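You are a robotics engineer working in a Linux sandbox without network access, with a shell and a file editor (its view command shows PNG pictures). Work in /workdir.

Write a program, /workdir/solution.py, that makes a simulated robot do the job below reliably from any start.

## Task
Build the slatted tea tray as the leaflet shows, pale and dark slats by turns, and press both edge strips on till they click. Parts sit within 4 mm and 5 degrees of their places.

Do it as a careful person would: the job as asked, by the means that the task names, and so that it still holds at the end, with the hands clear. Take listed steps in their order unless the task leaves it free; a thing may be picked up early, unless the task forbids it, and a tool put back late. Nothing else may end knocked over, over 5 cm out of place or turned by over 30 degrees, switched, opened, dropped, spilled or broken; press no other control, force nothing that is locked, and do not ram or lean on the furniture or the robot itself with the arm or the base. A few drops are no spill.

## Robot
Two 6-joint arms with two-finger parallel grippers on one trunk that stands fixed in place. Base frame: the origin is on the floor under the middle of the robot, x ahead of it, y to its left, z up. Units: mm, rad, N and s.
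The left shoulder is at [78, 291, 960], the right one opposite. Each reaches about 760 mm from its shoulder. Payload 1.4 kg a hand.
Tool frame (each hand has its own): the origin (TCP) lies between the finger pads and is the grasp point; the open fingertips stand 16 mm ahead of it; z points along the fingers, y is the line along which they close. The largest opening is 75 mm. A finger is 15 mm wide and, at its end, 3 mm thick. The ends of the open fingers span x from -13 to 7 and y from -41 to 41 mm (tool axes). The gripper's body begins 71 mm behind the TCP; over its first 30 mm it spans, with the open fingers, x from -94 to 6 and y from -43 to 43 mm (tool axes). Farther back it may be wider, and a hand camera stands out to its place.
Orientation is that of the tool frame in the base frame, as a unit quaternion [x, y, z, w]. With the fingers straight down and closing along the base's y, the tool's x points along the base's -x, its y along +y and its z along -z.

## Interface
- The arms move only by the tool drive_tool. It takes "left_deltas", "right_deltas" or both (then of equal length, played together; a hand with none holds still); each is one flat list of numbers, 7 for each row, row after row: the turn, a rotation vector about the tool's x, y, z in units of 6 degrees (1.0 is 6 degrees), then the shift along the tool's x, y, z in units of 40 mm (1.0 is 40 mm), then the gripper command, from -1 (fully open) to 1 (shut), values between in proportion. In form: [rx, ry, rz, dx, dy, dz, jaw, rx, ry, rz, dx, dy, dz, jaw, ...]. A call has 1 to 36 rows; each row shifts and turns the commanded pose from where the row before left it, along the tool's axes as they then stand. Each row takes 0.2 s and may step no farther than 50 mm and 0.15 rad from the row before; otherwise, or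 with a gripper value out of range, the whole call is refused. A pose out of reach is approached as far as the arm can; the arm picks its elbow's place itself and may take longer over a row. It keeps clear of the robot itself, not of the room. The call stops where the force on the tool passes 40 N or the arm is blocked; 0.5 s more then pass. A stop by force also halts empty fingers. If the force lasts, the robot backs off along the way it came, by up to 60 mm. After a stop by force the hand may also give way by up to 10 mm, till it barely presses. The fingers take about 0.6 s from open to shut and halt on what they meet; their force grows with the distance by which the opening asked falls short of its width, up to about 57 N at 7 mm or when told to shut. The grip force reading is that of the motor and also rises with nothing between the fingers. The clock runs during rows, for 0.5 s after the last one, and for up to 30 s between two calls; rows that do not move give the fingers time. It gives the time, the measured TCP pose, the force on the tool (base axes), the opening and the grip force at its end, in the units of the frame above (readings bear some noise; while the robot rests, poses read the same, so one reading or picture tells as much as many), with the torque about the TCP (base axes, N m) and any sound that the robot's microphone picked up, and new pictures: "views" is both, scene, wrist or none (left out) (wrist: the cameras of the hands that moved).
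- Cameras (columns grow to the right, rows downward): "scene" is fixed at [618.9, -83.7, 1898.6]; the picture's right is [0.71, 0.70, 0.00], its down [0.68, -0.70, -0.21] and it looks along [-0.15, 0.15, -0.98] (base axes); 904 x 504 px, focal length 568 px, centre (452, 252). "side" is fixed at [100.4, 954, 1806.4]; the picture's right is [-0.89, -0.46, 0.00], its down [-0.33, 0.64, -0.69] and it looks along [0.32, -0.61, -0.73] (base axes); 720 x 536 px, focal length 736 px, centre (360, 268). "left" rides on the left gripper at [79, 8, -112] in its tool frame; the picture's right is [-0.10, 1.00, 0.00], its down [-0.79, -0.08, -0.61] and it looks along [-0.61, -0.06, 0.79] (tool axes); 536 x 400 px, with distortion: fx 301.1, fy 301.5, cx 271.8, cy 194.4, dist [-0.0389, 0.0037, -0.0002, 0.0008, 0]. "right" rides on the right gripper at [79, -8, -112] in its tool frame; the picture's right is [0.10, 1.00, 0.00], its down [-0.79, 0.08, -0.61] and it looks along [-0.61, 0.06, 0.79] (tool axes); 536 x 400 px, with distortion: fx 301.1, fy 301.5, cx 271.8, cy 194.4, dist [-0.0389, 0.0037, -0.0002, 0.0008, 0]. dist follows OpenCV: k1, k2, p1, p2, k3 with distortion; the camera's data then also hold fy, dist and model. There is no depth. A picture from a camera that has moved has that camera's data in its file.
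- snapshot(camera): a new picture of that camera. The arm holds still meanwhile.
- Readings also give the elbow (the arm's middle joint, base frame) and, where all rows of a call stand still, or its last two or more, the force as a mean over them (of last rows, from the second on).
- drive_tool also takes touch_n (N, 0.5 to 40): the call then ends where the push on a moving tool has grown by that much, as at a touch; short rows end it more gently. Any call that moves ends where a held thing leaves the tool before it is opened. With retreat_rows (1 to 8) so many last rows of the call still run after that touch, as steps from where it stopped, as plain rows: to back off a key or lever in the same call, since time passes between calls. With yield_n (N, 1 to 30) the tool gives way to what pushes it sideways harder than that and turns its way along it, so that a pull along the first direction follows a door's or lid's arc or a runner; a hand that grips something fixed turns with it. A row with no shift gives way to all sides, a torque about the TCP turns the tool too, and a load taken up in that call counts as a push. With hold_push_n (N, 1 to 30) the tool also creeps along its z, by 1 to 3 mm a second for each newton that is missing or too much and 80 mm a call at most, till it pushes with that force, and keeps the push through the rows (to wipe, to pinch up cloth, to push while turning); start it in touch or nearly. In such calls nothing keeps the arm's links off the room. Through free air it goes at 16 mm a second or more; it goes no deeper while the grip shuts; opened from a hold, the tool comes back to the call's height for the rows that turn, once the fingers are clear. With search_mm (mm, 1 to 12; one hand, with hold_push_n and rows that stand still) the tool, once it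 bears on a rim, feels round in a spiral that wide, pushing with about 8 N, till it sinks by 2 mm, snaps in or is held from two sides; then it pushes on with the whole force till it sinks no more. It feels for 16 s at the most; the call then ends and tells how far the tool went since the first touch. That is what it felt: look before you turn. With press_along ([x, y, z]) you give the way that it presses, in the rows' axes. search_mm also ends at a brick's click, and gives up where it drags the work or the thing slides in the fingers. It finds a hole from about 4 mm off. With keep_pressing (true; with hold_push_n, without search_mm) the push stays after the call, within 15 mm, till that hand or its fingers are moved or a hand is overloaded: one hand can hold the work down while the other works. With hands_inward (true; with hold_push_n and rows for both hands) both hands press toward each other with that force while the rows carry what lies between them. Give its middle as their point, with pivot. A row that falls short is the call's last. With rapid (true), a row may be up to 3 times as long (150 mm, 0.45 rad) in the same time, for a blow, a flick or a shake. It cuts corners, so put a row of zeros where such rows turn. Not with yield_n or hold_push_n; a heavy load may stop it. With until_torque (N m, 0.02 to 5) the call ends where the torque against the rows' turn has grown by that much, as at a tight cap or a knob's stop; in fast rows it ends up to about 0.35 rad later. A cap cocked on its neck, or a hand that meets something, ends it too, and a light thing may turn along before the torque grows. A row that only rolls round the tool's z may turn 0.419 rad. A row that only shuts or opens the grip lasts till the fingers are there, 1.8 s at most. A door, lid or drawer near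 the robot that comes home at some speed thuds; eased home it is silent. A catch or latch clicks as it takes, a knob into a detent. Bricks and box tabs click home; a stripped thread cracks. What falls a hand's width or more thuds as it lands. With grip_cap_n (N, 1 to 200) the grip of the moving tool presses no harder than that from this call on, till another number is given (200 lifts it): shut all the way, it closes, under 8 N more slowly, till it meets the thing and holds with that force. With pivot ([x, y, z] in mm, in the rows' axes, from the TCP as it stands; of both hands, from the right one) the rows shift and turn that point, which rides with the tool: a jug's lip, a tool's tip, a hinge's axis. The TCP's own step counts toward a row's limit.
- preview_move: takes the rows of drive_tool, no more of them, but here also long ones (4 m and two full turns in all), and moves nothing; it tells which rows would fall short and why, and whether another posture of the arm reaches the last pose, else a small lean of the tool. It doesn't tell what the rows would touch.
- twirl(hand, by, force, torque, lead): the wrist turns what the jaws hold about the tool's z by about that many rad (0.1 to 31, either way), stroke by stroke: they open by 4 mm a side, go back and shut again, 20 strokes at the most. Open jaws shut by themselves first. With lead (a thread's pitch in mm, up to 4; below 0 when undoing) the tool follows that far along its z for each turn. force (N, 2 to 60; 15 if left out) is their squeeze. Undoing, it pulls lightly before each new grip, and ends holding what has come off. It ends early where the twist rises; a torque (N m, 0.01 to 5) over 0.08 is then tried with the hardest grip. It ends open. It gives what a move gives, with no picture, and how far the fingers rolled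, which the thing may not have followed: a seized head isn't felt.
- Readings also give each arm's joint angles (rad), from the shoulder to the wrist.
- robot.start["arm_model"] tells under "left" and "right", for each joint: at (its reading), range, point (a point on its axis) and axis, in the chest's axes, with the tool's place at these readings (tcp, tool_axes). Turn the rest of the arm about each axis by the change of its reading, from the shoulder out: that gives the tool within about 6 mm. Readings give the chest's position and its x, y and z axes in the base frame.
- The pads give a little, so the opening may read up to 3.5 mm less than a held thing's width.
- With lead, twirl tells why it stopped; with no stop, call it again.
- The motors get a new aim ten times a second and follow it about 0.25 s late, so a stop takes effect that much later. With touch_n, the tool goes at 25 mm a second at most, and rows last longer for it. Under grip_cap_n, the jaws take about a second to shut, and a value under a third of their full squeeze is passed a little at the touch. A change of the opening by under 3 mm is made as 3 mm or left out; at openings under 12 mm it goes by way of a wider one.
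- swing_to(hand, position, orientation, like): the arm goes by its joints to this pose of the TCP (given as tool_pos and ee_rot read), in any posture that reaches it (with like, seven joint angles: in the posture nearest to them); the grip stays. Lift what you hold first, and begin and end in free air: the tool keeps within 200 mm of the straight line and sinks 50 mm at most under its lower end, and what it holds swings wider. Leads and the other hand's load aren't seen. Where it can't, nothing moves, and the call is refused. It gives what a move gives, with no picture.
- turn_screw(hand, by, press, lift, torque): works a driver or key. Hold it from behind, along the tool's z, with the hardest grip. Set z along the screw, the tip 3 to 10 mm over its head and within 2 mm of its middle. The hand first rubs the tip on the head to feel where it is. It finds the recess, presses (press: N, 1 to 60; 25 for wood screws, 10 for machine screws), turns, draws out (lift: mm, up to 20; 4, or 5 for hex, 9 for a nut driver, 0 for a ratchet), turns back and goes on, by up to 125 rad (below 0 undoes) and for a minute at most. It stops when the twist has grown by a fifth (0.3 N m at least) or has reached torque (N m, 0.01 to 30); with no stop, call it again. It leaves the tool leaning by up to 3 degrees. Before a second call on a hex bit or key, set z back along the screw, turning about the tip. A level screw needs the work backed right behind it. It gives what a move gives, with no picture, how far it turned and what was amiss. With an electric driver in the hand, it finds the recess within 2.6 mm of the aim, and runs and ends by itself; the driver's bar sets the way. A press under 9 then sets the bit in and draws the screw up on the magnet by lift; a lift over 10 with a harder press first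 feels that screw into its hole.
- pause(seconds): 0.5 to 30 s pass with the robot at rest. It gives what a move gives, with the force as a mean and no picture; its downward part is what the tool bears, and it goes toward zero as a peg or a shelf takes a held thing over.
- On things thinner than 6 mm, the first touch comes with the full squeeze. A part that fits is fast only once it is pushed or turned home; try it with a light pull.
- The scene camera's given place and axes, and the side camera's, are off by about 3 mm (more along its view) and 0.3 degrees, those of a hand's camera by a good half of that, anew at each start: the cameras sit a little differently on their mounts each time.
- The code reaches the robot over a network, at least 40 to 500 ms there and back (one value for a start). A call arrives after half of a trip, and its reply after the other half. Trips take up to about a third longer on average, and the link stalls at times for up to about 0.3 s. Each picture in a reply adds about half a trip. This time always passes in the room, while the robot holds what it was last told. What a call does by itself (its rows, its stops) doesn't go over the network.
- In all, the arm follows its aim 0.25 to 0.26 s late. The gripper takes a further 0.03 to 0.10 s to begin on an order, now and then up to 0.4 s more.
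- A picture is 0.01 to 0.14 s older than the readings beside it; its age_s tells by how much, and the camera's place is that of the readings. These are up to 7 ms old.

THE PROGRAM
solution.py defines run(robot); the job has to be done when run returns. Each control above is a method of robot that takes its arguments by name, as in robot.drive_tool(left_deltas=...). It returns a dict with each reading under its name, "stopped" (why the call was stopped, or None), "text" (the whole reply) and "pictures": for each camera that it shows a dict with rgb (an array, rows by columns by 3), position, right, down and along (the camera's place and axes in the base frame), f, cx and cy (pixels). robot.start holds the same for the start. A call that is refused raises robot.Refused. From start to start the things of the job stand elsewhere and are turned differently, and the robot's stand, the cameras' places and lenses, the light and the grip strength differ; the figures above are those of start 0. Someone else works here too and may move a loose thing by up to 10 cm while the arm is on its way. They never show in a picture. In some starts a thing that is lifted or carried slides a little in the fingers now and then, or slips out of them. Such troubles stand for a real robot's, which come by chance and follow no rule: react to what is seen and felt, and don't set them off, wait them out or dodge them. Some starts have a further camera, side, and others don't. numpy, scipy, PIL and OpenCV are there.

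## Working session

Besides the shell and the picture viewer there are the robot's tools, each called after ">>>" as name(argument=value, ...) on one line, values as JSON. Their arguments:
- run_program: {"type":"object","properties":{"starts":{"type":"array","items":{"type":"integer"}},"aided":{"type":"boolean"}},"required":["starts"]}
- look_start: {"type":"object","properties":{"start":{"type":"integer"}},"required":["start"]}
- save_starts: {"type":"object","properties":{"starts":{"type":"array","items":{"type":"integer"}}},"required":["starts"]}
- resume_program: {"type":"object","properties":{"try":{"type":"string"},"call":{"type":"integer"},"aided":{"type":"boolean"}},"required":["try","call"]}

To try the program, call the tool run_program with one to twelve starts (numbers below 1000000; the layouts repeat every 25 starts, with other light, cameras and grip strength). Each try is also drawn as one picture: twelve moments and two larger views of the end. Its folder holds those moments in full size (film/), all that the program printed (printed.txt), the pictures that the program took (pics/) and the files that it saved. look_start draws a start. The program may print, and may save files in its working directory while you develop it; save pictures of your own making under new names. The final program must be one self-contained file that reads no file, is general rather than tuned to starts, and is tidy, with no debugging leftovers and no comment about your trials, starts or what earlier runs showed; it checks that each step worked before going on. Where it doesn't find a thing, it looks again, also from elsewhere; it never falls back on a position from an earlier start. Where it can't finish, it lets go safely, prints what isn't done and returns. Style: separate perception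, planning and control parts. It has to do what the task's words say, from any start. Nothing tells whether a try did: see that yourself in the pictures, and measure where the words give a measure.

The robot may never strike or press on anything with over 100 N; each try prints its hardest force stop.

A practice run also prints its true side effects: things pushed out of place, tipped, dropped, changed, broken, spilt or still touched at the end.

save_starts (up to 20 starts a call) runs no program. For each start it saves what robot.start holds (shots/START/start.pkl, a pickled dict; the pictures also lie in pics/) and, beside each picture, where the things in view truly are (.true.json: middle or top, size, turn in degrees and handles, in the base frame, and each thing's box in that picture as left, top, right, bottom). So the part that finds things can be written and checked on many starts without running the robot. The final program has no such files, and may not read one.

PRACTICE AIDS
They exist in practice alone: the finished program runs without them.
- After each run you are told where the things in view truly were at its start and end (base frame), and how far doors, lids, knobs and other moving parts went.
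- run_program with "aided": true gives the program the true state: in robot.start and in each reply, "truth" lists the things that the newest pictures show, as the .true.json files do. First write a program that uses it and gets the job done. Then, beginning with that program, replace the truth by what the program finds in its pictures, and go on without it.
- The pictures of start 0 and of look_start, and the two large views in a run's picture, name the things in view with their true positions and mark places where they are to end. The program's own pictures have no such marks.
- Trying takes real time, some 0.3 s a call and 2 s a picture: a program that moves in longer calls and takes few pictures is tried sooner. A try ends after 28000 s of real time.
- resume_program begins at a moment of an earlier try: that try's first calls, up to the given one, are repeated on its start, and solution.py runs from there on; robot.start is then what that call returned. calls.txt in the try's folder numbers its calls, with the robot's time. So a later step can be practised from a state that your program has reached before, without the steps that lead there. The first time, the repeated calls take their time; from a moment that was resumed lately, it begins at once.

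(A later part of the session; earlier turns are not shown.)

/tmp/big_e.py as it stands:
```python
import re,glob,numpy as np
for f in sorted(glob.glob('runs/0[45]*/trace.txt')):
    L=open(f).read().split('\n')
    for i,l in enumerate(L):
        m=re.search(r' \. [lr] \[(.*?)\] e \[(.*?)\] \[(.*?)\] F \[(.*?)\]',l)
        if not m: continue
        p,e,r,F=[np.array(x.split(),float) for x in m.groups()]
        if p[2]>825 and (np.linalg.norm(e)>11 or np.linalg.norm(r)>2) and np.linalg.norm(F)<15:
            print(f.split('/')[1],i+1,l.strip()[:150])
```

```bash
cd /workdir; python3 /tmp/big_e.py | grep -v " o0.0" | grep -v "o0\.[0-9]" | awk '{print}' | cut -c1-140 | tail -50; sed -n 745,935p runs/056_start189/trace.txt | cut -c1-210
```

```text
044_start142 792 1439.8 #784    . l [499.9  -4.3 829.1] e [ 0.6 -1.2 -8.6] [1.6 1.5 0.2] F [-1.4  0.4 -3.6] o29.1 [-2.2 -3.7 10.4 -2.4 -3.3 
044_start142 798 1451.0 #788     . l [506.2  -8.8 825.2] e [ 7.4 -4.2 10.6] [-0.1 -0.2  0.3] F [ 1.3 -1.2  4.2] o29.1 [ 2.2  3.3  6.9  2.1  
044_start142 799 1452.7 #789    . l [499.9  -7.9 828.8] e [ 2.4 -1.9 -8.3] [ 1.7  1.1 -0. ] F [12.7 -6.6 -1.9] o29.1 [ 1.4 -2.7 10.3  1.2 -5
044_start142 824 1497.3 #808   . l [500.2  -5.7 842.9] e [  2.   -3.6 -10.2] [ 1.7  1.3 -0.3] F [-1.4 -0.1 -1.8] o29.1 [-0.8 -2.9 24.5 -1.  
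044_start142 845 1529.5 #826    . l [189.5 516.1 995.4] e [11.6 -3.8  5.9] [ 0.6  0.3 -0.7] F [1.3 1.1 0.1] o40.2  room9/7 q [-56.4   3.4   
044_start145 92 181.2 #94   . l [561.5 105.8 825.4] e [ -3.1   3.9 -11.2] [1.4 1.4 0.4] F [-5.6  2.3 -2.3] o11.5 [ 3.  -1.1 47.7  2.9 -1.3 5
044_start145 94 183.6 #98   . l [563.4 104.4 825.3] e [ -2.7   3.1 -10.5] [1.1 1.1 0.2] F [13.4 -3.1 -2. ] o11.5 [ 4.   1.1 47.3  3.9  0.4 5
044_start145 95 184.5 #99   . l [561.7 105.1 825.2] e [ -3.5   3.4 -10.5] [1.1 1.  0.3] F [ 8.2 -1.8 -1.2] o11.5 [ 3.3 -1.  47.2  3.1 -1.  5
050_start14 103 218.4 #105   . l [492.1  31.1 828.4] e [ -8.2   2.4 -13.5] [ 1.2  2.3 -0. ] F [ 4.9 -1.6 -1.1] o18.4  room3/4 q [ 27.5  70.6
050_start14 470 860.5 #471   . r [353.7 220.1 830.4] e [  0.3  -0.3 -11.1] [-0.9  0.6 -0.1] F [-0.6 -1.  -0.7] o33.8
050_start14 668 1192.5 #667   . r [502.9 -27.7 829.5] e [ -1.4  -1.2 -12.7] [-1.3  1.1 -0.3] F [5.3 2.3 0.2] o29.2 [ 0.1  3.3 10.7  0.1  3.2
050_start14 669 1193.5 #668   . r [504.1 -28.3 830.9] e [ -1.9  -2.  -11.2] [-1.3  1.3 -0. ] F [ 4.3  2.3 -0.2] o29.2 [ 0.   1.6  9.9 -0.1  
050_start14 670 1194.4 #669   . r [505.  -28.2 830.6] e [ -2.2  -1.8 -11.5] [-1.5  1.3  0.2] F [-5.7 -1.3 -0.4] o29.2 [ 0.2  0.5  9.3  0.1  
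050_start14 673 1197.2 #672    . r [505.  -27.7 831.5] e [ -3.3  -0.3 -10.1] [-1.5  1.4  0. ] F [-3.4 -1.6 -0.4] o29.2 [ 1.3  1.2  9.6  1.2 
050_start14 683 1213.3 #683   . r [509.1 -26.  829.7] e [ -2.4   0.1 -11.2] [-0.9  1.   0. ] F [-8.6 -4.2 -1.1] o38.2
050_start148 741 1484.2 #762    . r [503.4  15.4 829. ] e [ -2.1  -4.1 -10.6] [-1.6  1.3 -0.2] F [-5.8 -3.1 -3.2] o29.1 [ 0.3  1.5  9.1  0.2
050_start2 597 956.1 #607    . l [509.2  81.3 826.6] e [ 1.   2.5 16.2] [-0.1 -0.2  0.3] F [ 3.9 -1.2  6.7] o29.2 [-0.1 -0.9  6.8 -0.2 -0.2 
051_start14 602 1057.4 #606     . l [509.1  40.2 827.3] e [ 4.2 -5.   9.6] [-1.8 -1.1  0.2] F [-4.1  1.4  1.9] o29.2 [ 2.7  3.7  4.9  2.5  5
051_start14 604 1060.3 #608    . l [507.1  41.9 826.9] e [ 0.9 -4.5  9. ] [-2.  -0.6 -0.4] F [-1.1  1.5  4.2] o29.2 [ 1.1  1.7  4.2  0.9  2.
051_start14 606 1064.2 #609     . l [507.4  41.7 827.2] e [ 2.8 -4.4  9.5] [-1.8 -0.9 -0. ] F [ 4.1 -0.7  3.9] o29.2 [ 1.2  1.6  4.8  1.   3
051_start14 715 1258.8 #711    . l [501.1  62.2 828.6] e [ -3.6   1.1 -11.2] [1.  0.9 0.1] F [-10.4   2.9  -2.6] o29.2 [-0.6 -4.3  8.2 -0.7 
051_start2 722 1183.7 #731     . r [506.4  36.1 826.2] e [4.5 2.7 9.9] [ 1.2 -1.   0.4] F [-2.  -1.   2.3] o29.2 [ 4.1 -4.6  5.6  3.9 -3.4 1
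051_start2 809 1313.9 #815   . l [501.6  79.6 829.5] e [-1.2  7.4 -8.2] [1.1 1.  0.8] F [-1.   0.8 -2. ] o29.2
051_start2 839 1368.5 #846    . l [400.   19.2 966. ] e [ 0.7  4.7 -4.8] [1.5 1.1 1.3] F [-7.  -0.7 -0.7] o29.2
051_start21 771 1255.4 #770    . r [500.1   7.3 832.6] e [-8.2 -2.9 -8. ] [-0.7  0.4 -0.2] F [-0.4  0.1 -2.6] o29.1 [-0.1  2.3 11.9 -0.2  2.
052_start151 627 1249.2 #647   . l [496.2  47.  845.2] e [ -0.6   3.1 -10.6] [ 0.9  0.9 -0.2] F [ 1.8 -0.8 -1.4] o29.2 [-2.3 -5.6 24.6 -2.5 
052_start151 660 1308.3 #676   . l [495.5  48.9 844.5] e [ -1.6   3.3 -11.4] [1.1 1.2 0.2] F [-1.2 -1.  -1.5] o29.2 [-4.1 -6.8 24.2 -4.2 -7.
052_start151 733 1441.3 #744   . l [495.4  44.2 844.1] e [ -1.5   3.1 -12.2] [ 1.1  1.  -0.1] F [-0.3 -0.6 -2. ] o29.2 [-0.8 -6.7 23.8 -0.9 
052_start151 764 1496.4 #772   . l [494.4  44.  844.5] e [ -1.9   3.2 -11.7] [ 1.   1.2 -0.3] F [-1.2  0.1 -1.5] o29.2 [-0.8 -7.5 24.6 -0.9 
052_start153 35 96.2 #35   . l [578.3  96.8 827.5] e [ -2.7   3.3 -10.9] [0.9 1.6 0.4] F [ 6.3 -1.4 -1.6] o11.6 [ 1.6 -0.7 52.   1.5 -0.4 59
052_start153 37 98.3 #39   . l [578.4  95.9 826.5] e [ -3.7   3.7 -11.7] [0.8 1.7 0.3] F [-10.2   1.3  -2. ] o11.6 [ 3.2 -0.3 49.9  3.1 -0.7
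052_start155 440 732.2 #451   . r [ 583.8 -171.2  834.8] e [ 7.   0.9 -9.1] [ 0.  -1.4  0.2] F [-3.8  1.  -2.4] o41.9  room4/4 q [  6.2  69.
052_start155 446 755.1 #456   . r [ 587.5 -175.4  835.7] e [-6.3 -4.4 -8.5] [-0.4  1.6 -0.4] F [-11.8  -0.2  -1.3] o41.9
052_start155 472 797.0 #480    . r [ 174.  -518.3  990.3] e [-1.4  2.9  1.9] [-0.8 -1.9  0.5] F [ 0.6 -0.7 -0.1] o41.9
052_start156 575 1052.9 #600   . l [500.1  40.7 832.2] e [  2.6   4.3 -10. ] [0.5 0.6 0.1] F [ 5.4 -2.1 -0.5] o29.2 [ 0.1  0.7  8.5 -0.  -0.
052_start157 619 1258.6 #628   . l [495.3 -22.5 845.4] e [ -1.1   2.4 -11.5] [1.3 0.8 0.1] F [-0.8 -0.2 -2.7] o29.1 [-2.  -6.7 24.7 -2.1 -7.
052_start157 629 1276.6 #640    . l [509.  -26.5 827.2] e [ 4.9 -4.1 10.2] [-2.  -0.4  0. ] F [-11.4   7.9   1.2] o29.2 [ 2.5  6.3  5.5  2.3
052_start157 631 1280.9 #641     . l [508.3 -27.5 826.9] e [ 9.8 -4.4 10.3] [-1.8 -1.5  0.2] F [-3.9  2.8  0.4] o29.2 [ 3.4  6.1  5.7  3.2  
052_start157 691 1392.5 #691   . l [495.7 -19.8 844.5] e [ -2.4   1.7 -11.5] [1.  1.2 0.1] F [-0.1  0.  -2.2] o29.2 [-4.4 -7.4 24.4 -4.5 -7.
053_start151 821 1615.0 #793   . l [502.6  23.3 848.3] e [ 4.3  3.1 -7.8] [ 1.4  1.8 -0. ] F [-0.9  0.  -2.1] o29.2 [-2.8 -3.5 28.4 -2.9 -2.
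053_start151 878 1722.7 #845   . l [191.1 523.8 998.4] e [14.4  3.2  8.4] [ 0.4  0.8 -0.6] F [0.7 0.6 0.5] o38.4
053_start155 564 987.5 #577     . l [347.2 133.  825.8] e [-2.1  3.  10.5] [ 0.4 -0.5  0. ] F [-0.3 -0.3  7.9] o29.1 [-0.9 -0.2  7.8 -0.9  1
053_start157 576 1180.4 #596    . l [354.  -50.7 825.9] e [-2.3 -1.4 10.7] [-1.2  0.5 -0.2] F [-3.9  3.9  1.6] o29.2 [-0.5 -1.   7.4 -0.5 -1
053_start157 578 1184.5 #597     . l [354.9 -51.1 825.9] e [-0.8 -0.6 11.3] [-0.7 -0.   0.3] F [-0.8  0.7  4.3] o29.2 [-0.3 -0.7  8.4 -0.3  
053_start167 606 1255.2 #616     . l [501.7  -5.5 826.2] e [ 5.  -3.4  9.4] [-1.4 -0.8  0.2] F [-3.   2.5  0.8] o29.2 [ 3.8  2.7  5.4  3.7  
056_start184 629 1226.2 #633    . r [503.5   4.9 829.3] e [  0.7  -3.  -11.8] [-0.4  1.1 -0.4] F [ 2.   0.5 -2.4] o29.1 [-0.1 -0.1  8.5 -0.3
056_start189 90 197.7 #97   . l [405.4  10.4 854.6] e [ 48.7 -14.9   8.9] [ -4.3 -11.   -0.6] F [0.6 1.8 5. ] o48.1
056_start189 99 208.4 #109   . l [187.6  71.4 862.7] e [-44.6  12.9  24.3] [ 4.8 11.1  0.4] F [-1.6  1.8 -1.5] o47.6  room14/-4 q [ 48.7  38
056_start189 754 1378.9 #752   . l [525.1  63.9 834.1] e [-0.2  4.7 -0.8] [1.9 0.8 0.5] F [ 1.2 -0.4 -0.3] o29.1 [-0.5  0.2 15.1 -0.6 -0.2 2
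056_start189 762 1391.3 #759     . l [529.   61.5 825.5] e [6.7 1.  9.7] [-0.7 -0.5  0.7] F [-7.1  1.3  0.6] o29.1 [ 2.8  3.5  5.2  2.6  3.6
1360.1 #742   INWARD [ 7.1 -7.1  0. ] 0.04s
1361.7 #743   . l [ 322.7 -107.   761.7] e [ 1.1  8.  -8.3] [1.7 1.2 0.6] F [-0.4  1.5 -2.2] o29.1 
1362.6 #744   . l [ 331.9 -117.8  771.6] e [3.2 4.5 0.7] [0.8 0.4 0.6] F [-4.4  5.5  0. ] o29.1 
1367.1 #745   . l [525.7  65.8 848.3] e [1.7 4.4 2. ] [1.3 0.3 0.6] F [ 4.9 -1.4 -0.3] o29.1 [-2.6  0.8 30.4 -2.6  3.  33.5]
1373.5 #746   . r [ 391.3 -217.2  934.9] e [ 2.1 -1.4  4.3] [-0.2  0.4 -0. ] F [-2.3 -1.1 -0.8] o74.9 
1373.5 #749   tool left [ 0. -0.  0.]
1373.5 #749   LOOK 121 ok l[ 0.3 -0.2 -0.1][-0.1  0.3 -0.1] r[ 1.1 -0.4 -0.2][-0.  -0.   0.1] grip[-0.2  0.1  0.2][-0.3 -0.1  0.3] off[-2.3  0.  29.7 -2.3  4.1 31.5] M98 fr86 ed74 ed98 pa46
1377.0 #750   . l [523.5  64.4 834.8] e [ 0.2  3.9 -0.4] [1.5 0.6 0.7] F [ 7.9 -1.6 -0.2] o29.1 [-1.4 -1.8 16.3 -1.5 -0.4 21.8]
1378.0 #751   . l [523.6  63.9 833.1] e [-0.7  4.4 -1.5] [1.7 0.7 0.6] F [-7.8  3.2 -0.7] o29.1 [-0.9 -1.3 14.2 -1.  -1.5 20.9]
1378.9 #752   . l [525.1  63.9 834.1] e [-0.2  4.7 -0.8] [1.9 0.8 0.5] F [ 1.2 -0.4 -0.3] o29.1 [-0.5  0.2 15.1 -0.6 -0.2 22.2]
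1378.9 #755   LOOK 122 ok l[ 0.1 -0.1 -0.1][-0.  0.  0.] r[-0.  -0.2 -0.2][-0. -0.  0.] grip[-0.1 -0.   0. ][ 0.1  0.1 -0. ] off[ 0.2  0.8 14.5  0.1  0.5 21.4] M89 fr85 ed72 ed89 pa48
1378.9 #755   _work_in  
1382.6 #756    . l [526.9  63.  827.1] e [1.6 4.5 9.3] [1.6 0.3 0.5] F [ 1.1 -1.4  3. ] o29.1 [ 0.9  1.8  7.2  0.7  1.6 17.4]
1382.6 #756    follow 
1386.5 #757     . l [527.1  62.1 825.6] e [2.7 3.2 7. ] [ 0.8 -0.2  0.7] F [-3.6  0.4  1.4] o29.1 [ 2.1  1.7  4.5  1.7  2.  18.4]
1387.4 #758    . l [529.   61.3 825.6] e [4.3 1.9 9.4] [-0.8 -0.1  0.5] F [-12.7   4.4   0.9] o29.1 [ 3.1  3.5  5.3  2.8  3.2 16.7]
1387.4 #758    follow 
1391.3 #759     . l [529.   61.5 825.5] e [6.7 1.  9.7] [-0.7 -0.5  0.7] F [-7.1  1.3  0.6] o29.1 [ 2.8  3.5  5.2  2.6  3.6 16.5]
1392.6 #760    . l [525.6  62.6 827.3] e [ 4.4  3.5 -0.8] [ 1.4 -0.3  0.3] F [ 3.5 -2.  -1.4] o29.1 [ 1.5  1.1  5.5  1.  -0.7 21.7]
1394.1 #761    . l [525.2  64.8 822.1] e [2.2 3.4 6.7] [-0.1 -0.   0.4] F [-5.8  1.6  0.7] o29.1 [-1.6  0.4  3.4 -1.6  0.4  9.8]
1394.1 #761    follow 
1398.0 #762     . l [524.6  63.1 821.6] e [2.6 4.5 6.5] [-0.2  0.1  0.7] F [-4.   1.8  0.1] o29.1 [-0.  -0.5  2.9 -0.1 -0.4  9.1]
1399.3 #763    . l [523.2  63.9 821.3] e [ 1.8  6.  -6.1] [1.9 0.7 0.6] F [ 4.5 -1.6 -1. ] o29.1 [-0.4 -2.   0.3 -0.8 -1.2 13.9]
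1400.8 #764    . l [525.   63.2 821.7] e [1.7 3.  7.1] [-0.4  0.2  0.3] F [-5.9  1.3  0.5] o29.1 [-0.1 -0.4  3.5 -0.2  0.3  8.2]
1400.8 #764    follow 
1404.7 #765     . l [525.   62.7 821.4] e [2.3 4.2 7.3] [-0.3  0.4  0.4] F [-4.7  2.3  0.4] o29.1 [ 0.3 -0.5  3.4  0.3  0.1  7.4]
1406.0 #766    . l [522.7  64.1 821.8] e [ 1.6  6.5 -5.8] [1.8 0.3 1. ] F [ 8.3 -1.9 -1.1] o29.1 [-0.7 -2.3  0.6 -1.2 -1.9 15.2]
1407.5 #767    . l [525.   63.2 821.3] e [2.1 3.3 7.5] [-0.7  0.3  0.7] F [-3.2  1.7  1. ] o29.1 [-0.2 -0.3  3.5 -0.2 -0.1  7.1]
1407.5 #767    follow 
1411.3 #768     . l [524.4  62.8 819.7] e [2.5 4.8 6.4] [-0.1  0.5  1. ] F [-7.   2.4  0.9] o29.1 [-0.2 -0.9  2.8 -0.2 -0.9  3.4]
1411.3 #771   LOOK 123 ok l[-0.   0.   0.3][ 0.1  0.  -0. ] r[-0.3  0.2 -0.1][-0.  0. -0.] grip[-0.1 -0.  -0. ][ 0.1  0.4 -0.1] off[ 0.9  0.1  3.1  0.9 -0.2  1.7] M81 fr85 ed70 ed81 pa47 da74
1414.3 #772   . l [524.5  62.4 819.2] e [2.6 4.8 4.5] [-0.1  0.5  1.1] F [-12.6   3.1  -1.1] o29.1 [-0.1 -0.9  3.3 -0.1 -1.   1.9]
1415.6 #773   . l [525.6  62.5 818.7] e [3.6 4.7 3.8] [ 0.3 -0.   1. ] F [2.3 0.6 1. ] o38.2 
1416.9 #774   . l [523.7  62.1 836.9] e [ 1.6  4.8 -4.9] [1.  0.7 0.5] F [-2.   0.6 -2.1] o38.2 
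1416.9 #777   LOOK 124 ok l[-0.4 -0.1  0.2][-0.   0.   0.1] r[-0.2 -0.1  0.1][-0.   0.  -0.1] seat[-0.   0.4  1.3 -0.  -0.   1.4] M84 fr84 ed73 pa46
1416.9 #777  press_strip edge strip(534.8 19.0 801.9|-78.2)
1421.7 #778   . l [534.   27.6 846.3] e [3.5 4.8 3.1] [0.1 0.3 0.8] F [-0.9  2.1 -0.1] o0.0 
1421.7 #780   LOOK 125 ok l[ 0.8 -1.  -0. ][ 0.1 -0.1  0.1] seat[-0.   0.8  1.5 -0.  -0.   1.4] fr81 ed69
1423.8 #781   . l [536.8  26.5 839.6] e [2.9 4.5 2.4] [0.3 0.  0.7] F [10.1 -4.8 -0.4] o0.0 
1424.7 #782   . l [534.2  23.1 837.3] e [2.7 4.7 2.4] [0.5 0.2 0.9] F [-12.    7.6  -1.7] o0.0 
1427.0 #783   . l [535.6  23.4 829.1] e [ 6.6  4.3 19.9] [ 0.1 -0.9  1. ] F [ 0.  -0.2  5.2] o0.0 
1428.2 #784   . l [536.2  23.6 828.9] e [ 7.6  3.7 25.4] [-0.  -1.3  0.9] F [ 4.7 -2.6  7.6] o0.0 
1429.5 #785   . l [536.5  23.8 828.6] e [ 9.6  3.6 31. ] [ 0.2 -1.9  1. ] F [-1.2 -0.6  6.2] o0.0 
1430.8 #786   . l [536.6  24.3 828.3] e [11.2  4.4 36.5] [ 0.3 -2.5  1. ] F [0.  0.1 9.4] o0.0 
1432.1 #787   . l [537.   23.8 828. ] e [12.5  4.4 42. ] [ 0.5 -3.1  1.1] F [-0.7 -0.6 10.2] o0.0 
1433.4 #788   . l [538.4  23.7 827.7] e [15.6  2.9 47.3] [ 0.4 -4.2  1.2] F [-1.3  0.2 11.8] o0.0 
1434.7 #789   . l [538.7  23.9 827.4] e [19.4  2.5 52.7] [ 0.3 -4.9  1.1] F [-1.9  0.5 12.6] o0.0 
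1435.9 #790   . l [539.9  23.4 827.1] e [22.   2.  58.1] [ 0.2 -5.6  1.2] F [-3.7  1.6 14.4] o0.0 
1437.2 #791   . l [541.2  23.2 827.1] e [26.5  0.2 63.7] [-0.1 -6.9  1.3] F [ 0.  -1.1 16.5] o0.0 
1438.5 #792   . l [541.5  23.  826.7] e [30.2 -1.  68.9] [-0.2 -7.8  1.3] F [-4.2  1.5 16.3] o0.0 
1439.8 #793   . l [554.4  15.2 811. ] e [45.4 -8.3 57.5] [ -2.6 -10.5   1.4] F [-1.2  1.3  8.5] o0.0 
1442.7 #794   . l [536.2  24.6 842.5] e [ 4.7  6.3 -2.5] [1.2 0.2 0.3] F [-6.2  3.7 -1.4] o0.0 
1443.6 #795   . l [536.7  25.  843.6] e [2.8 4.  2.5] [0.2 0.  0.6] F [ 1.1 -1.1 -0.1] o0.0 
1443.6 #795   MISHAP the edge strip did not click
1443.6 #795  recover
1444.5 #796   . l [534.6  29.8 835.9] e [-2.   4.9 -6.8] [1.5 1.6 0.4] F [ 6.  -4.   0.2] o0.0  room8/4 q [ 31.3  70.2   0.   28.6  69.8  89.5 -60.4]
1445.4 #797   . l [534.3  34.2 843.2] e [-0.2  4.3  0.5] [0.8 0.7 0.4] F [ 2.3 -3.2 -1.3] o0.0  room3/1 q [ 31.1  74.4   0.   18.3  76.9  89.8 -60.4]
1446.3 #798   . r [ 395.1 -215.9  939. ] e [3.4 0.3 4.1] [ 0.1 -0.1  0.1] F [ 0.1  0.1 -0.1] o74.9 
1447.2 #799   . r [ 398.2 -215.4  941.7] e [3.  0.6 2.7] [-0.  -0.2 -0. ] F [-2.9  0.1 -0.6] o74.9 
1447.2 #799   survey
1454.3 #800    . l [172.  514.4 992.6] e [-4.6 -6.7  3.1] [-0.7  1.2  0.2] F [-2.1 -3.1 -3.6] o0.0  room5/2 q [-57.3   5.8   0.   95.4  81.2  90.4   4.2]
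1460.8 #801    . r [ 185.3 -520.6  992.7] e [7.2 0.2 3. ] [0.1 0.3 0.8] F [ 0.7 -0.1 -0.6] o74.9 
1460.8 #802    SURVEY frame(460.8 2.8 740.0|-78.1) seated seated seated seated seated seated seated seated seated seated seated seated
1460.8 #802  press_strip edge strip(535.5 18.5 802.1|-78.3)
1470.6 #804   . r [535.2  14.5 847.3] e [2.5 0.6 3.5] [0.1 0.1 0.3] F [-0.8 -0.6  0.9] o0.0 
1470.6 #805   LOOK 126 ok r[-0.6 -0.8  1.2][-0.  0.  0.] seat[-0.1  1.1  1.8 -0.1  0.3  1.2] fr78 be66 da57
1472.1 #806   . r [536.3  17.1 841.1] e [2.3 0.3 3.9] [0.1 0.2 0.3] F [-7.  -4.9 -1.6] o0.0 
1472.9 #807   . r [532.2  16.  829.5] e [ 0.  -0.3 -4.7] [-0.3  1.2  0.6] F [11.6  7.8 -0.8] o0.0 
1473.9 #808   . r [534.3  17.5 836.4] e [ 0.8  0.4 -3.7] [-0.2  0.8  0.4] F [ 3.7  0.6 -0.2] o0.0 
1476.2 #809   . r [533.9  18.  827.4] e [ 2.3  1.8 13.5] [0.4 0.1 0.4] F [2.9 1.3 4.1] o0.0 
1477.4 #810   . r [534.  18. 827.] e [ 3.1  2.1 19.1] [ 0.5 -0.2  0.4] F [3.8 0.7 5.8] o0.0 
1478.7 #811   . r [533.6  18.2 826.5] e [ 3.4  2.6 24.8] [ 0.8 -0.7  0.5] F [2.9 1.2 7.1] o0.0 
1480.1 #812   . r [533.7  18.5 826.3] e [ 3.5  3.3 30.6] [ 1.1 -0.7  0.5] F [8.3 4.1 7.8] o0.0 
1481.4 #813   . r [535.4  20.9 825.9] e [ 6.3  6.1 36.4] [ 2.1 -1.3  0.6] F [1.2 0.  8.2] o0.0 
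1482.8 #814   . r [535.8  21.3 825.2] e [10.8 11.3 42. ] [ 3.1 -2.6  0.7] F [ 0.5  0.4 10.3] o0.0 
1484.1 #815   . r [536.6  19.6 825.1] e [12.5 11.6 48. ] [ 3.8 -3.   0.8] F [ 5.5  3.4 10.7] o0.0 
1485.4 #816   . r [536.7  21.  824.3] e [13.7 11.6 53.2] [ 3.8 -3.1  1.1] F [ 0.5 -1.2 12.9] o0.0 
1486.7 #817   . r [537.   22.  823.7] e [16.  13.8 58.9] [ 4.5 -3.5  0.9] F [ 0.3 -1.1 14.3] o0.0 
1488.0 #818   . r [536.3  22.6 823. ] e [17.2 15.7 64.2] [ 5.2 -3.7  1. ] F [-6.4 -5.5 15.5] o0.0 
1489.3 #819   . r [536.4  22.4 822.5] e [15.8 18.1 69.8] [ 5.7 -3.6  1.4] F [-5.5 -4.1 15.5] o0.0 
1490.5 #820   . r [536.6  22.8 822.1] e [16.5 19.  75.5] [ 5.8 -3.8  1.5] F [-3.8 -3.2 17.3] o0.0 
1491.8 #821   . r [536.4  23.3 821.7] e [17.8 19.9 81.1] [ 6.8 -3.7  1.7] F [-3.8 -3.5 19.1] o0.0 
1493.1 #822   . r [536.7  23.5 821. ] e [18.1 21.6 86.4] [ 7.4 -3.5  1.8] F [-5.8 -5.4 20.6] o0.0 
1496.4 #823   . r [536.6  16.4 854. ] e [2.1 1.  3.8] [0.3 0.1 0.6] F [-8.8 -5.4 -1.7] o0.0 
1497.3 #824   . r [537.   17.3 855.4] e [ 0.9  0.4 -1.5] [-0.3  0.8  0.6] F [-9.1 -5.8 -2.5] o0.0 
1497.3 #824   MISHAP the edge strip did not click
1497.3 #824  recover
1498.5 #825   . l [ 171.   513.3 1001. ] e [-1.  -1.3  8.1] [ 0.6 -0.2  0.4] F [-1.6 -5.8 -3.9] o0.0  room2/-0 q [-57.4   5.    0.   94.2  82.5  90.7   4.7]
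1499.4 #826   . l [ 169.3  511.3 1007.1] e [-1.3 -2.3  6.1] [0.2 0.3 0.2] F [-0.4  0.5 -2.1] o0.0  room-0/-3 q [-57.1   4.4   0.   93.4  83.8  91.    5.1]
1500.3 #827   . r [538.7  18.3 859.3] e [1.8 0.7 4. ] [ 0.2 -0.3  0.2] F [-7.7 -3.7 -1.2] o0.0 
1501.2 #828   . r [541.5  19.9 863.7] e [2.6 1.6 4.5] [-0.  -0.1 -0. ] F [-7.6 -4.9 -1.2] o0.0  room10/7 q [31.4 64.6  0.  32.6 58.2 89.1 57.5]
1501.2 #828   survey
1510.0 #830    . r [ 186.  -522.3  994.1] e [ 8.  -2.2  3.5] [0.2 0.1 0.5] F [ 1.5 -0.9  1. ] o0.0 
1510.0 #831    SURVEY frame(460.6 3.1 740.0|-77.9) seated seated seated seated seated seated seated seated seated seated seated seated
1510.0 #831  press_strip edge strip(535.5 19.2 802.1|-78.1)
1519.7 #833   . r [534.7  15.1 847.7] e [2.2 0.8 4.2] [ 0.1 -0.2  0.3] F [-4.4 -2.9 -1.1] o0.0 
1519.7 #834   LOOK 127 ok r[-0.4 -0.5  1. ][-0.  0.  0.] seat[0.4 1.1 1.7 0.4 0.3 1.4] fr78 be72 pa61 da60
1521.2 #835   . r [536.6  17.3 841.1] e [2.6 0.6 3.8] [0.  0.3 0.4] F [-10.8  -6.2  -1.4] o0.0 
1522.3 #836   . r [532.6  16.3 831.3] e [ 0.7  0.3 -3. ] [-0.3  0.8  0.7] F [ 3.9  0.7 -2.4] o0.0 
1523.1 #837   . r [533.5  16.6 835.3] e [ 0.7  0.1 -3.7] [-0.3  1.   0.5] F [ 0.8  0.  -0.7] o0.0 
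1525.4 #838   . r [533.9  17.6 827.5] e [ 2.9  2.1 14.8] [ 0.3 -0.2  0.6] F [3.3 0.9 4.5] o0.0 
1526.7 #839   . r [533.6  17.7 827.3] e [ 3.3  2.4 20.7] [ 0.7 -0.6  0.5] F [3.6 2.  5.8] o0.0 
1528.0 #840   . r [533.4  17.7 826.5] e [ 3.1  2.8 26. ] [ 0.8 -0.8  0.6] F [-0.4 -0.3  6.5] o0.0 
1529.3 #841   . r [533.2  18.2 825.9] e [ 3.4  3.3 31.4] [ 1.1 -0.7  0.7] F [2.6 0.4 9.8] o0.0 
1530.5 #842   . r [532.9  18.7 825.5] e [ 3.5  5.  37. ] [ 1.5 -0.7  0.8] F [ 1.4 -0.3  9. ] o0.0 
1531.8 #843   . r [532.7  19.4 824.8] e [ 3.7  6.5 42.3] [ 2.1 -0.5  1.1] F [ 1.4 -1.6 12.5] o0.0 
1533.1 #844   . r [532.6  19.3 824.9] e [ 3.2  9.1 48.6] [ 2.7 -0.7  1.5] F [ 5.9  1.5 11.8] o0.0 
1534.4 #845   . r [532.5  19.2 824.3] e [ 3.5  9.2 54. ] [ 3.2 -1.   1.5] F [-1.1 -1.6 13. ] o0.0 
1535.7 #846   . r [539.5  24.5 824.1] e [10.8 14.5 59.9] [ 4.6 -2.7  1.7] F [-2.8 -3.1 12.7] o0.0 
1538.5 #847   . r [534.9  16.1 850.9] e [1.1 1.4 2.1] [0.1 0.3 0.7] F [-13.   -9.6  -1.7] o0.0 
1539.3 #848   . r [536.9  17.3 856.2] e [3.4 0.7 3.7] [0.1 0.3 0.6] F [12.7  8.1  1.5] o0.0 
1539.3 #848   MISHAP the edge strip did not click
1539.3 #848  recalibrate
1539.3 #848   recover
1540.3 #849    . l [ 167.9  509.9 1012.7] e [-1.2 -1.5  5.6] [0.1 0.3 0.3] F [-0.3 -0.9 -2.1] o0.0  room-3/-5 q [-57.1   4.3   0.   92.3  85.2  91.3   5.4]
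1541.2 #850    . l [ 167.3  509.3 1018.2] e [-0.4 -0.8  5.5] [0.4 0.1 0.3] F [1.2 3.7 1.3] o0.0  room-5/-7 q [-57.    4.    0.   91.4  86.2  91.5   5.8]
1542.1 #851    . r [539.9  19.4 862. ] e [3.  1.7 5.9] [ 0.3 -0.3  0.2] F [-7.7 -4.9 -1.5] o0.0 
1543.0 #852    . r [542.2  20.7 864.6] e [2.7 0.4 2.7] [0.  0.2 0.1] F [3.9 3.4 0.5] o0.0  room8/4 q [31.2 66.4  0.  28.9 60.5 88.5 57.5]
1543.0 #852    survey
1544.6 #853     . l [ 176.   519.9 1000.8] e [-1.6 -0.5 10.6] [1.  0.2 1. ] F [-0.3  0.9  0.6] o0.0  room5/1 q [-57.2   5.6   0.   93.5  81.4  90.6   4.9]
1553.4 #855     . r [ 186.2 -521.2  995. ] e [ 8.8 -0.6  4.4] [-0.   0.1  0.5] F [ 0.9 -0.4  0.6] o0.0 
1553.4 #856     SURVEY frame(460.4 3.2 740.0|-77.8) seated seated seated seated seated seated seated seated seated seated seated seated
1553.4 #856     look_round
1561.0 #857      . l [390.4 138.3 944.5] e [-0.1  3.9  4.6] [0.6 0.3 0.8] F [-2.1  1.7 -0.8] o74.9 
1561.0 #858      LOOK 128 ok l[-2.  -0.1 -0.9][-0.2  0.1 -0.2] seat[0.3 0.8 1.5 0.3 0.3 1.4] fr77 ed67 pa70 da60
1570.3 #859      . l [420.3 234.6 895.1] e [0.8 2.8 5.2] [ 0.9 -0.2  0.6] F [-2.  -0.2 -0.9] o74.9 
1570.3 #861      LOOK 129 ok l[ 0.2 -0.4  0.8][ 0.2 -0.1 -0.1] seat[0.4 0.4 1.5 0.4 0.3 1.4] fr91 ed71
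1576.6 #862      . l [500.4 274.7 944.7] e [0.4 2.2 4.8] [ 0.2  0.2 -0.2] F [-2.7 -1.  -0.6] o74.9 
1576.6 #863      LOOK 130 ok l[ 0.6  0.8 -0.6][0. 0. 0.] seat[0.4 0.3 1.4 0.4 0.3 1.4] fr80
1583.2 #864      . l [177.  520.2 997.3] e [-0.3 -0.3  7.2] [0.9 0.1 0.6] F [1.4 1.6 0.5] o74.9  room5/3 q [-57.2   5.8   0.   94.1  80.3  90.2   4.5]
1590.5 #865      . r [ 393.3 -128.4  942.5] e [ 2.5 -0.2  2.3] [-0.1  0.3  0.1] F [-1.3 -2.1 -1.3] o74.9 
1590.5 #866      LOOK 131 ok r[-0.2 -1.  -0.3][ 0.   0.  -0.2] seat[0.5 0.2 1.3 0.5 0.3 1.4] fr72 be70 be58 pa20 pa60 pa42 da50
1599.6 #867      . r [ 424.5 -223.7  895.3] e [4.7 1.6 5.4] [-0.1 -0.1  0.2] F [-1.1  0.3  0.7] o74.9 
1599.6 #869      LOOK 132 ok r[0.  0.3 0.9][ 0.  -0.2 -0.1] seat[0.1 0.3 1.3 0.1 0.2 1.5] fr85 ed65 ed73 be69 pa65
1608.6 #870      . r [ 503.1 -262.7  943.3] e [3.2 3.8 3. ] [-0.1  0.4  1. ] F [-2.4  0.  -0.8] o74.9 
1608.6 #871      LOOK 133 ok r[-1.  -0.4  0.7][-0.3 -0.1  0. ] seat[0.2 0.3 1.3 0.2 0.1 1.4] fr79 pa61 da60
1615.8 #872      . r [ 184.5 -523.2  993.3] e [ 7.7 -2.3  3.1] [-0.   0.2  0.7] F [ 1.5 -1.9  1.4] o74.9 
1615.8 #872  press_strip edge strip(535.0 18.8 802.0|-78.1)
1622.9 #873   . l [535.1  29.8 847.7] e [3.6 6.  4.2] [0.9 0.2 1.2] F [-2.9  2.4 -0.1] o0.0 
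1622.9 #875   LOOK 134 ok l[ 2.6 -3.7  0.6][ 0.1 -0.   0.1] seat[ 0.2  0.5  1.4  0.2 -0.   1.4] fr82 ed67 ed73
1627.5 #876   . l [537.1  26.7 840.7] e [4.1 4.3 4. ] [0.8 0.2 1.1] F [-2.8  2.9  1. ] o0.0  room12/7 q [ 31.6  67.9   0.   32.4  66.1  89.1 -59.4]
1628.4 #877   . l [536.8  23.6 837.1] e [6.4 5.  2.9] [ 0.6 -0.4  0.9] F [-3.5  2.3 -0.5] o0.0 
1629.3 #878   . l [533.   23.2 834.2] e [5.1 5.9 0.1] [ 0.7 -0.2  0.7] F [-6.4  3.8 -0.6] o0.0 
1631.6 #879   . l [532.5  23.  828.8] e [ 7.   4.9 20.4] [ 0.5 -1.3  0.7] F [-2.5  1.2  5. ] o0.0 
1632.9 #880   . l [532.4  23.3 828.8] e [ 7.6  4.7 26.2] [ 0.3 -1.5  0.8] F [ 0.3 -1.9  8.2] o0.0 
1634.2 #881   . l [532.3  23.4 828.3] e [ 8.   4.8 31.7] [ 0.6 -1.8  0.7] F [-1.5  0.5  8.8] o0.0 
1635.5 #882   . l [532.3  23.6 828. ] e [ 8.6  5.1 37.2] [ 1.  -2.4  0.9] F [-0.4 -0.8 11.4] o0.0 
1636.7 #883   . l [532.3  23.7 828. ] e [ 9.3  5.3 43. ] [ 0.8 -2.7  0.9] F [-0.4 -0.9 12.4] o0.0 
1638.0 #884   . l [532.3  24.1 827.8] e [10.1  5.4 48.7] [ 1.2 -2.8  0.9] F [-1.2 -1.  13.7] o0.0 
1639.3 #885   . l [532.3  24.4 827.5] e [10.8  6.1 54.6] [ 1.5 -3.4  0.9] F [-2.5  0.4 15.6] o0.0 
1640.5 #886   . l [532.2  24.2 827.2] e [11.4  6.2 60.1] [ 1.8 -3.7  1. ] F [-4.4  1.  17.3] o0.0 
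1641.9 #887   . l [542.7  18.9 827. ] e [22.7 -0.1 64.7] [ 0.4 -6.5  1.2] F [-12.6   7.3  14.9] o0.0 
1644.6 #888   . l [529.5  19.7 842.5] e [ 2.7  4.6 -1.8] [1.1 0.1 0.4] F [ 1.4 -2.3  0. ] o0.0 
1645.6 #889   . l [526.3  20.9 839.7] e [ 2.5  6.1 -0.1] [0.8 0.5 0.7] F [-11.3   6.7  -1.5] o0.0 
1645.6 #889   MISHAP the edge strip did not click
1645.6 #889  recover
1646.5 #890   . l [527.3  23.7 840.8] e [1.2 2.7 1.5] [0.6 0.7 0.3] F [-5.9  3.9 -1.5] o0.0 
1647.4 #891   . l [525.8  28.2 837.4] e [-1.2  4.4 -5. ] [1.3 1.3 0.3] F [-0.7 -1.  -0.3] o0.0  room7/4 q [ 31.7  70.1   0.   28.   71.7  88.9 -60.5]
1648.2 #892   . r [ 187.2 -524.7  996.8] e [ 3.8 -1.1  3.4] [-0.1 -0.1  0.3] F [-1.7  1.8 -2.5] o74.9 
1649.1 #893   . r [ 191.8 -525.  1000.3] e [ 4.8 -0.2  3.5] [0.  0.  0.3] F [-2.1  1.2 -2.6] o74.9 
1649.1 #893   survey
1656.5 #894    . l [178.  520.3 995.7] e [ 0.8 -0.5  6. ] [0.5 0.5 0.1] F [2.6 2.6 1.4] o0.0  room6/3 q [-57.    5.7   0.   95.   80.3  90.2   4.6]
1656.5 #895    SURVEY frame(460.6 3.0 740.0|-77.9) seated seated seated seated seated seated seated seated seated seated seated seated
1656.5 #895  press_strip edge strip(535.2 18.7 802.0|-78.0)
1665.4 #896   . r [532.7  15.  848.1] e [ 1.9 -0.9  4.7] [0.1 0.2 0.5] F [-13.2  -8.6  -2. ] o0.0 
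1665.4 #897   LOOK 135 ok r[ 0.2 -0.4  1.1][ 0.1 -0.1  0.2] seat[0.3 0.7 1.7 0.3 0.1 1.2] fr76 be62 pa55 da56
1668.3 #898   . r [535.7  17.  841.4] e [1.9 0.6 4.3] [0.1 0.  0.2] F [-5.6 -3.2 -0.8] o0.0 
1669.1 #899   . r [532.3  14.7 831.5] e [ 0.1 -1.1 -2.7] [-0.3  0.9  0.4] F [6.9 4.1 0.3] o0.0 
1670.3 #900   . r [534.8  16.3 836.9] e [ 1.5 -0.8 -1.2] [-0.2  0.6  0.5] F [13.   7.6  0.3] o0.0 
1672.6 #901   . r [535.2  17.7 827.9] e [ 3.7  1.6 16. ] [ 0.7 -0.5  0.6] F [7.7 3.6 4.6] o0.0 
1673.9 #902   . r [535.7  18.4 826.9] e [ 5.   2.4 21.1] [ 1.  -0.7  0.6] F [3.6 1.4 5.9] o0.0 
1675.2 #903   . r [535.6  18.6 826.5] e [ 6.4  4.3 26.8] [ 1.4 -1.3  0.6] F [3.9 2.4 7. ] o0.0 
1676.4 #904   . r [535.2  19.  826.2] e [ 6.9  4.8 32.6] [ 1.9 -1.4  0.8] F [2.8 0.3 8.6] o0.0 
1677.7 #905   . r [536.1  20.6 825.8] e [ 7.4  7.7 38.2] [ 2.5 -1.7  1. ] F [3.  1.  8.4] o0.0 
1679.0 #906   . r [536.1  20.4 825.2] e [ 9.8 11.1 43.9] [ 2.9 -2.1  1. ] F [ 2.9  0.8 10.2] o0.0 
1680.4 #907   . r [536.1  21.1 824.9] e [10.1 12.2 49.6] [ 3.7 -2.3  1.2] F [ 4.1  0.9 12. ] o0.0 
1681.8 #908   . r [537.2  20.7 824.2] e [11.8 13.4 55. ] [ 4.5 -2.6  1.3] F [-5.7 -4.1 12.8] o0.0 
1683.1 #909   . r [536.9  21.2 823.8] e [13.7 14.4 60.7] [ 4.7 -3.1  1.4] F [ 0.4 -2.4 13.7] o0.0 
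1684.3 #910   . r [536.7  21.9 823.5] e [14.3 15.3 66.4] [ 5.1 -3.2  1.4] F [-0.6 -2.9 15.9] o0.0 
1685.6 #911   . r [536.7  22.2 822.7] e [14.7 17.1 71.7] [ 5.8 -3.1  1.6] F [-2.  -3.2 17.3] o0.0 
1686.9 #912   . r [536.7  22.3 822.2] e [15.  18.6 77.2] [ 6.2 -3.1  1.7] F [-3.  -3.8 18.1] o0.0 
1688.2 #913   . r [537.   22.7 821.9] e [15.9 19.6 83. ] [ 6.6 -3.3  1.7] F [-3.3 -4.2 20.8] o0.0 
1689.5 #914   . r [537.   23.  821.4] e [17.1 20.9 88.6] [ 7.  -3.3  1.9] F [-5.2 -5.2 21.1] o0.0 
1690.8 #915   . r [559.1  31.4 802.3] e [39.7 30.1 76.1] [ 8.8 -8.6  1. ] F [ 0.8 -0.2 11.6] o0.0  HEARD snap
1694.3 #916   . r [539.4  13.2 852.2] e [ 4.9 -2.   4.4] [-0.2 -0.2 -0.3] F [-11.   -6.   -1.7] o0.0 
1695.2 #917   . r [542.2  14.6 855.1] e [3.1 0.6 2.1] [-0.1  0.2  0.4] F [-6.4 -5.   0.1] o0.0 
1703.9 #919  . r [ 187.2 -522.4  993.3] e [ 9.4 -1.8  3.2] [-0.2  0.   0.7] F [ 1.9 -1.5  0.1] o0.0 
```

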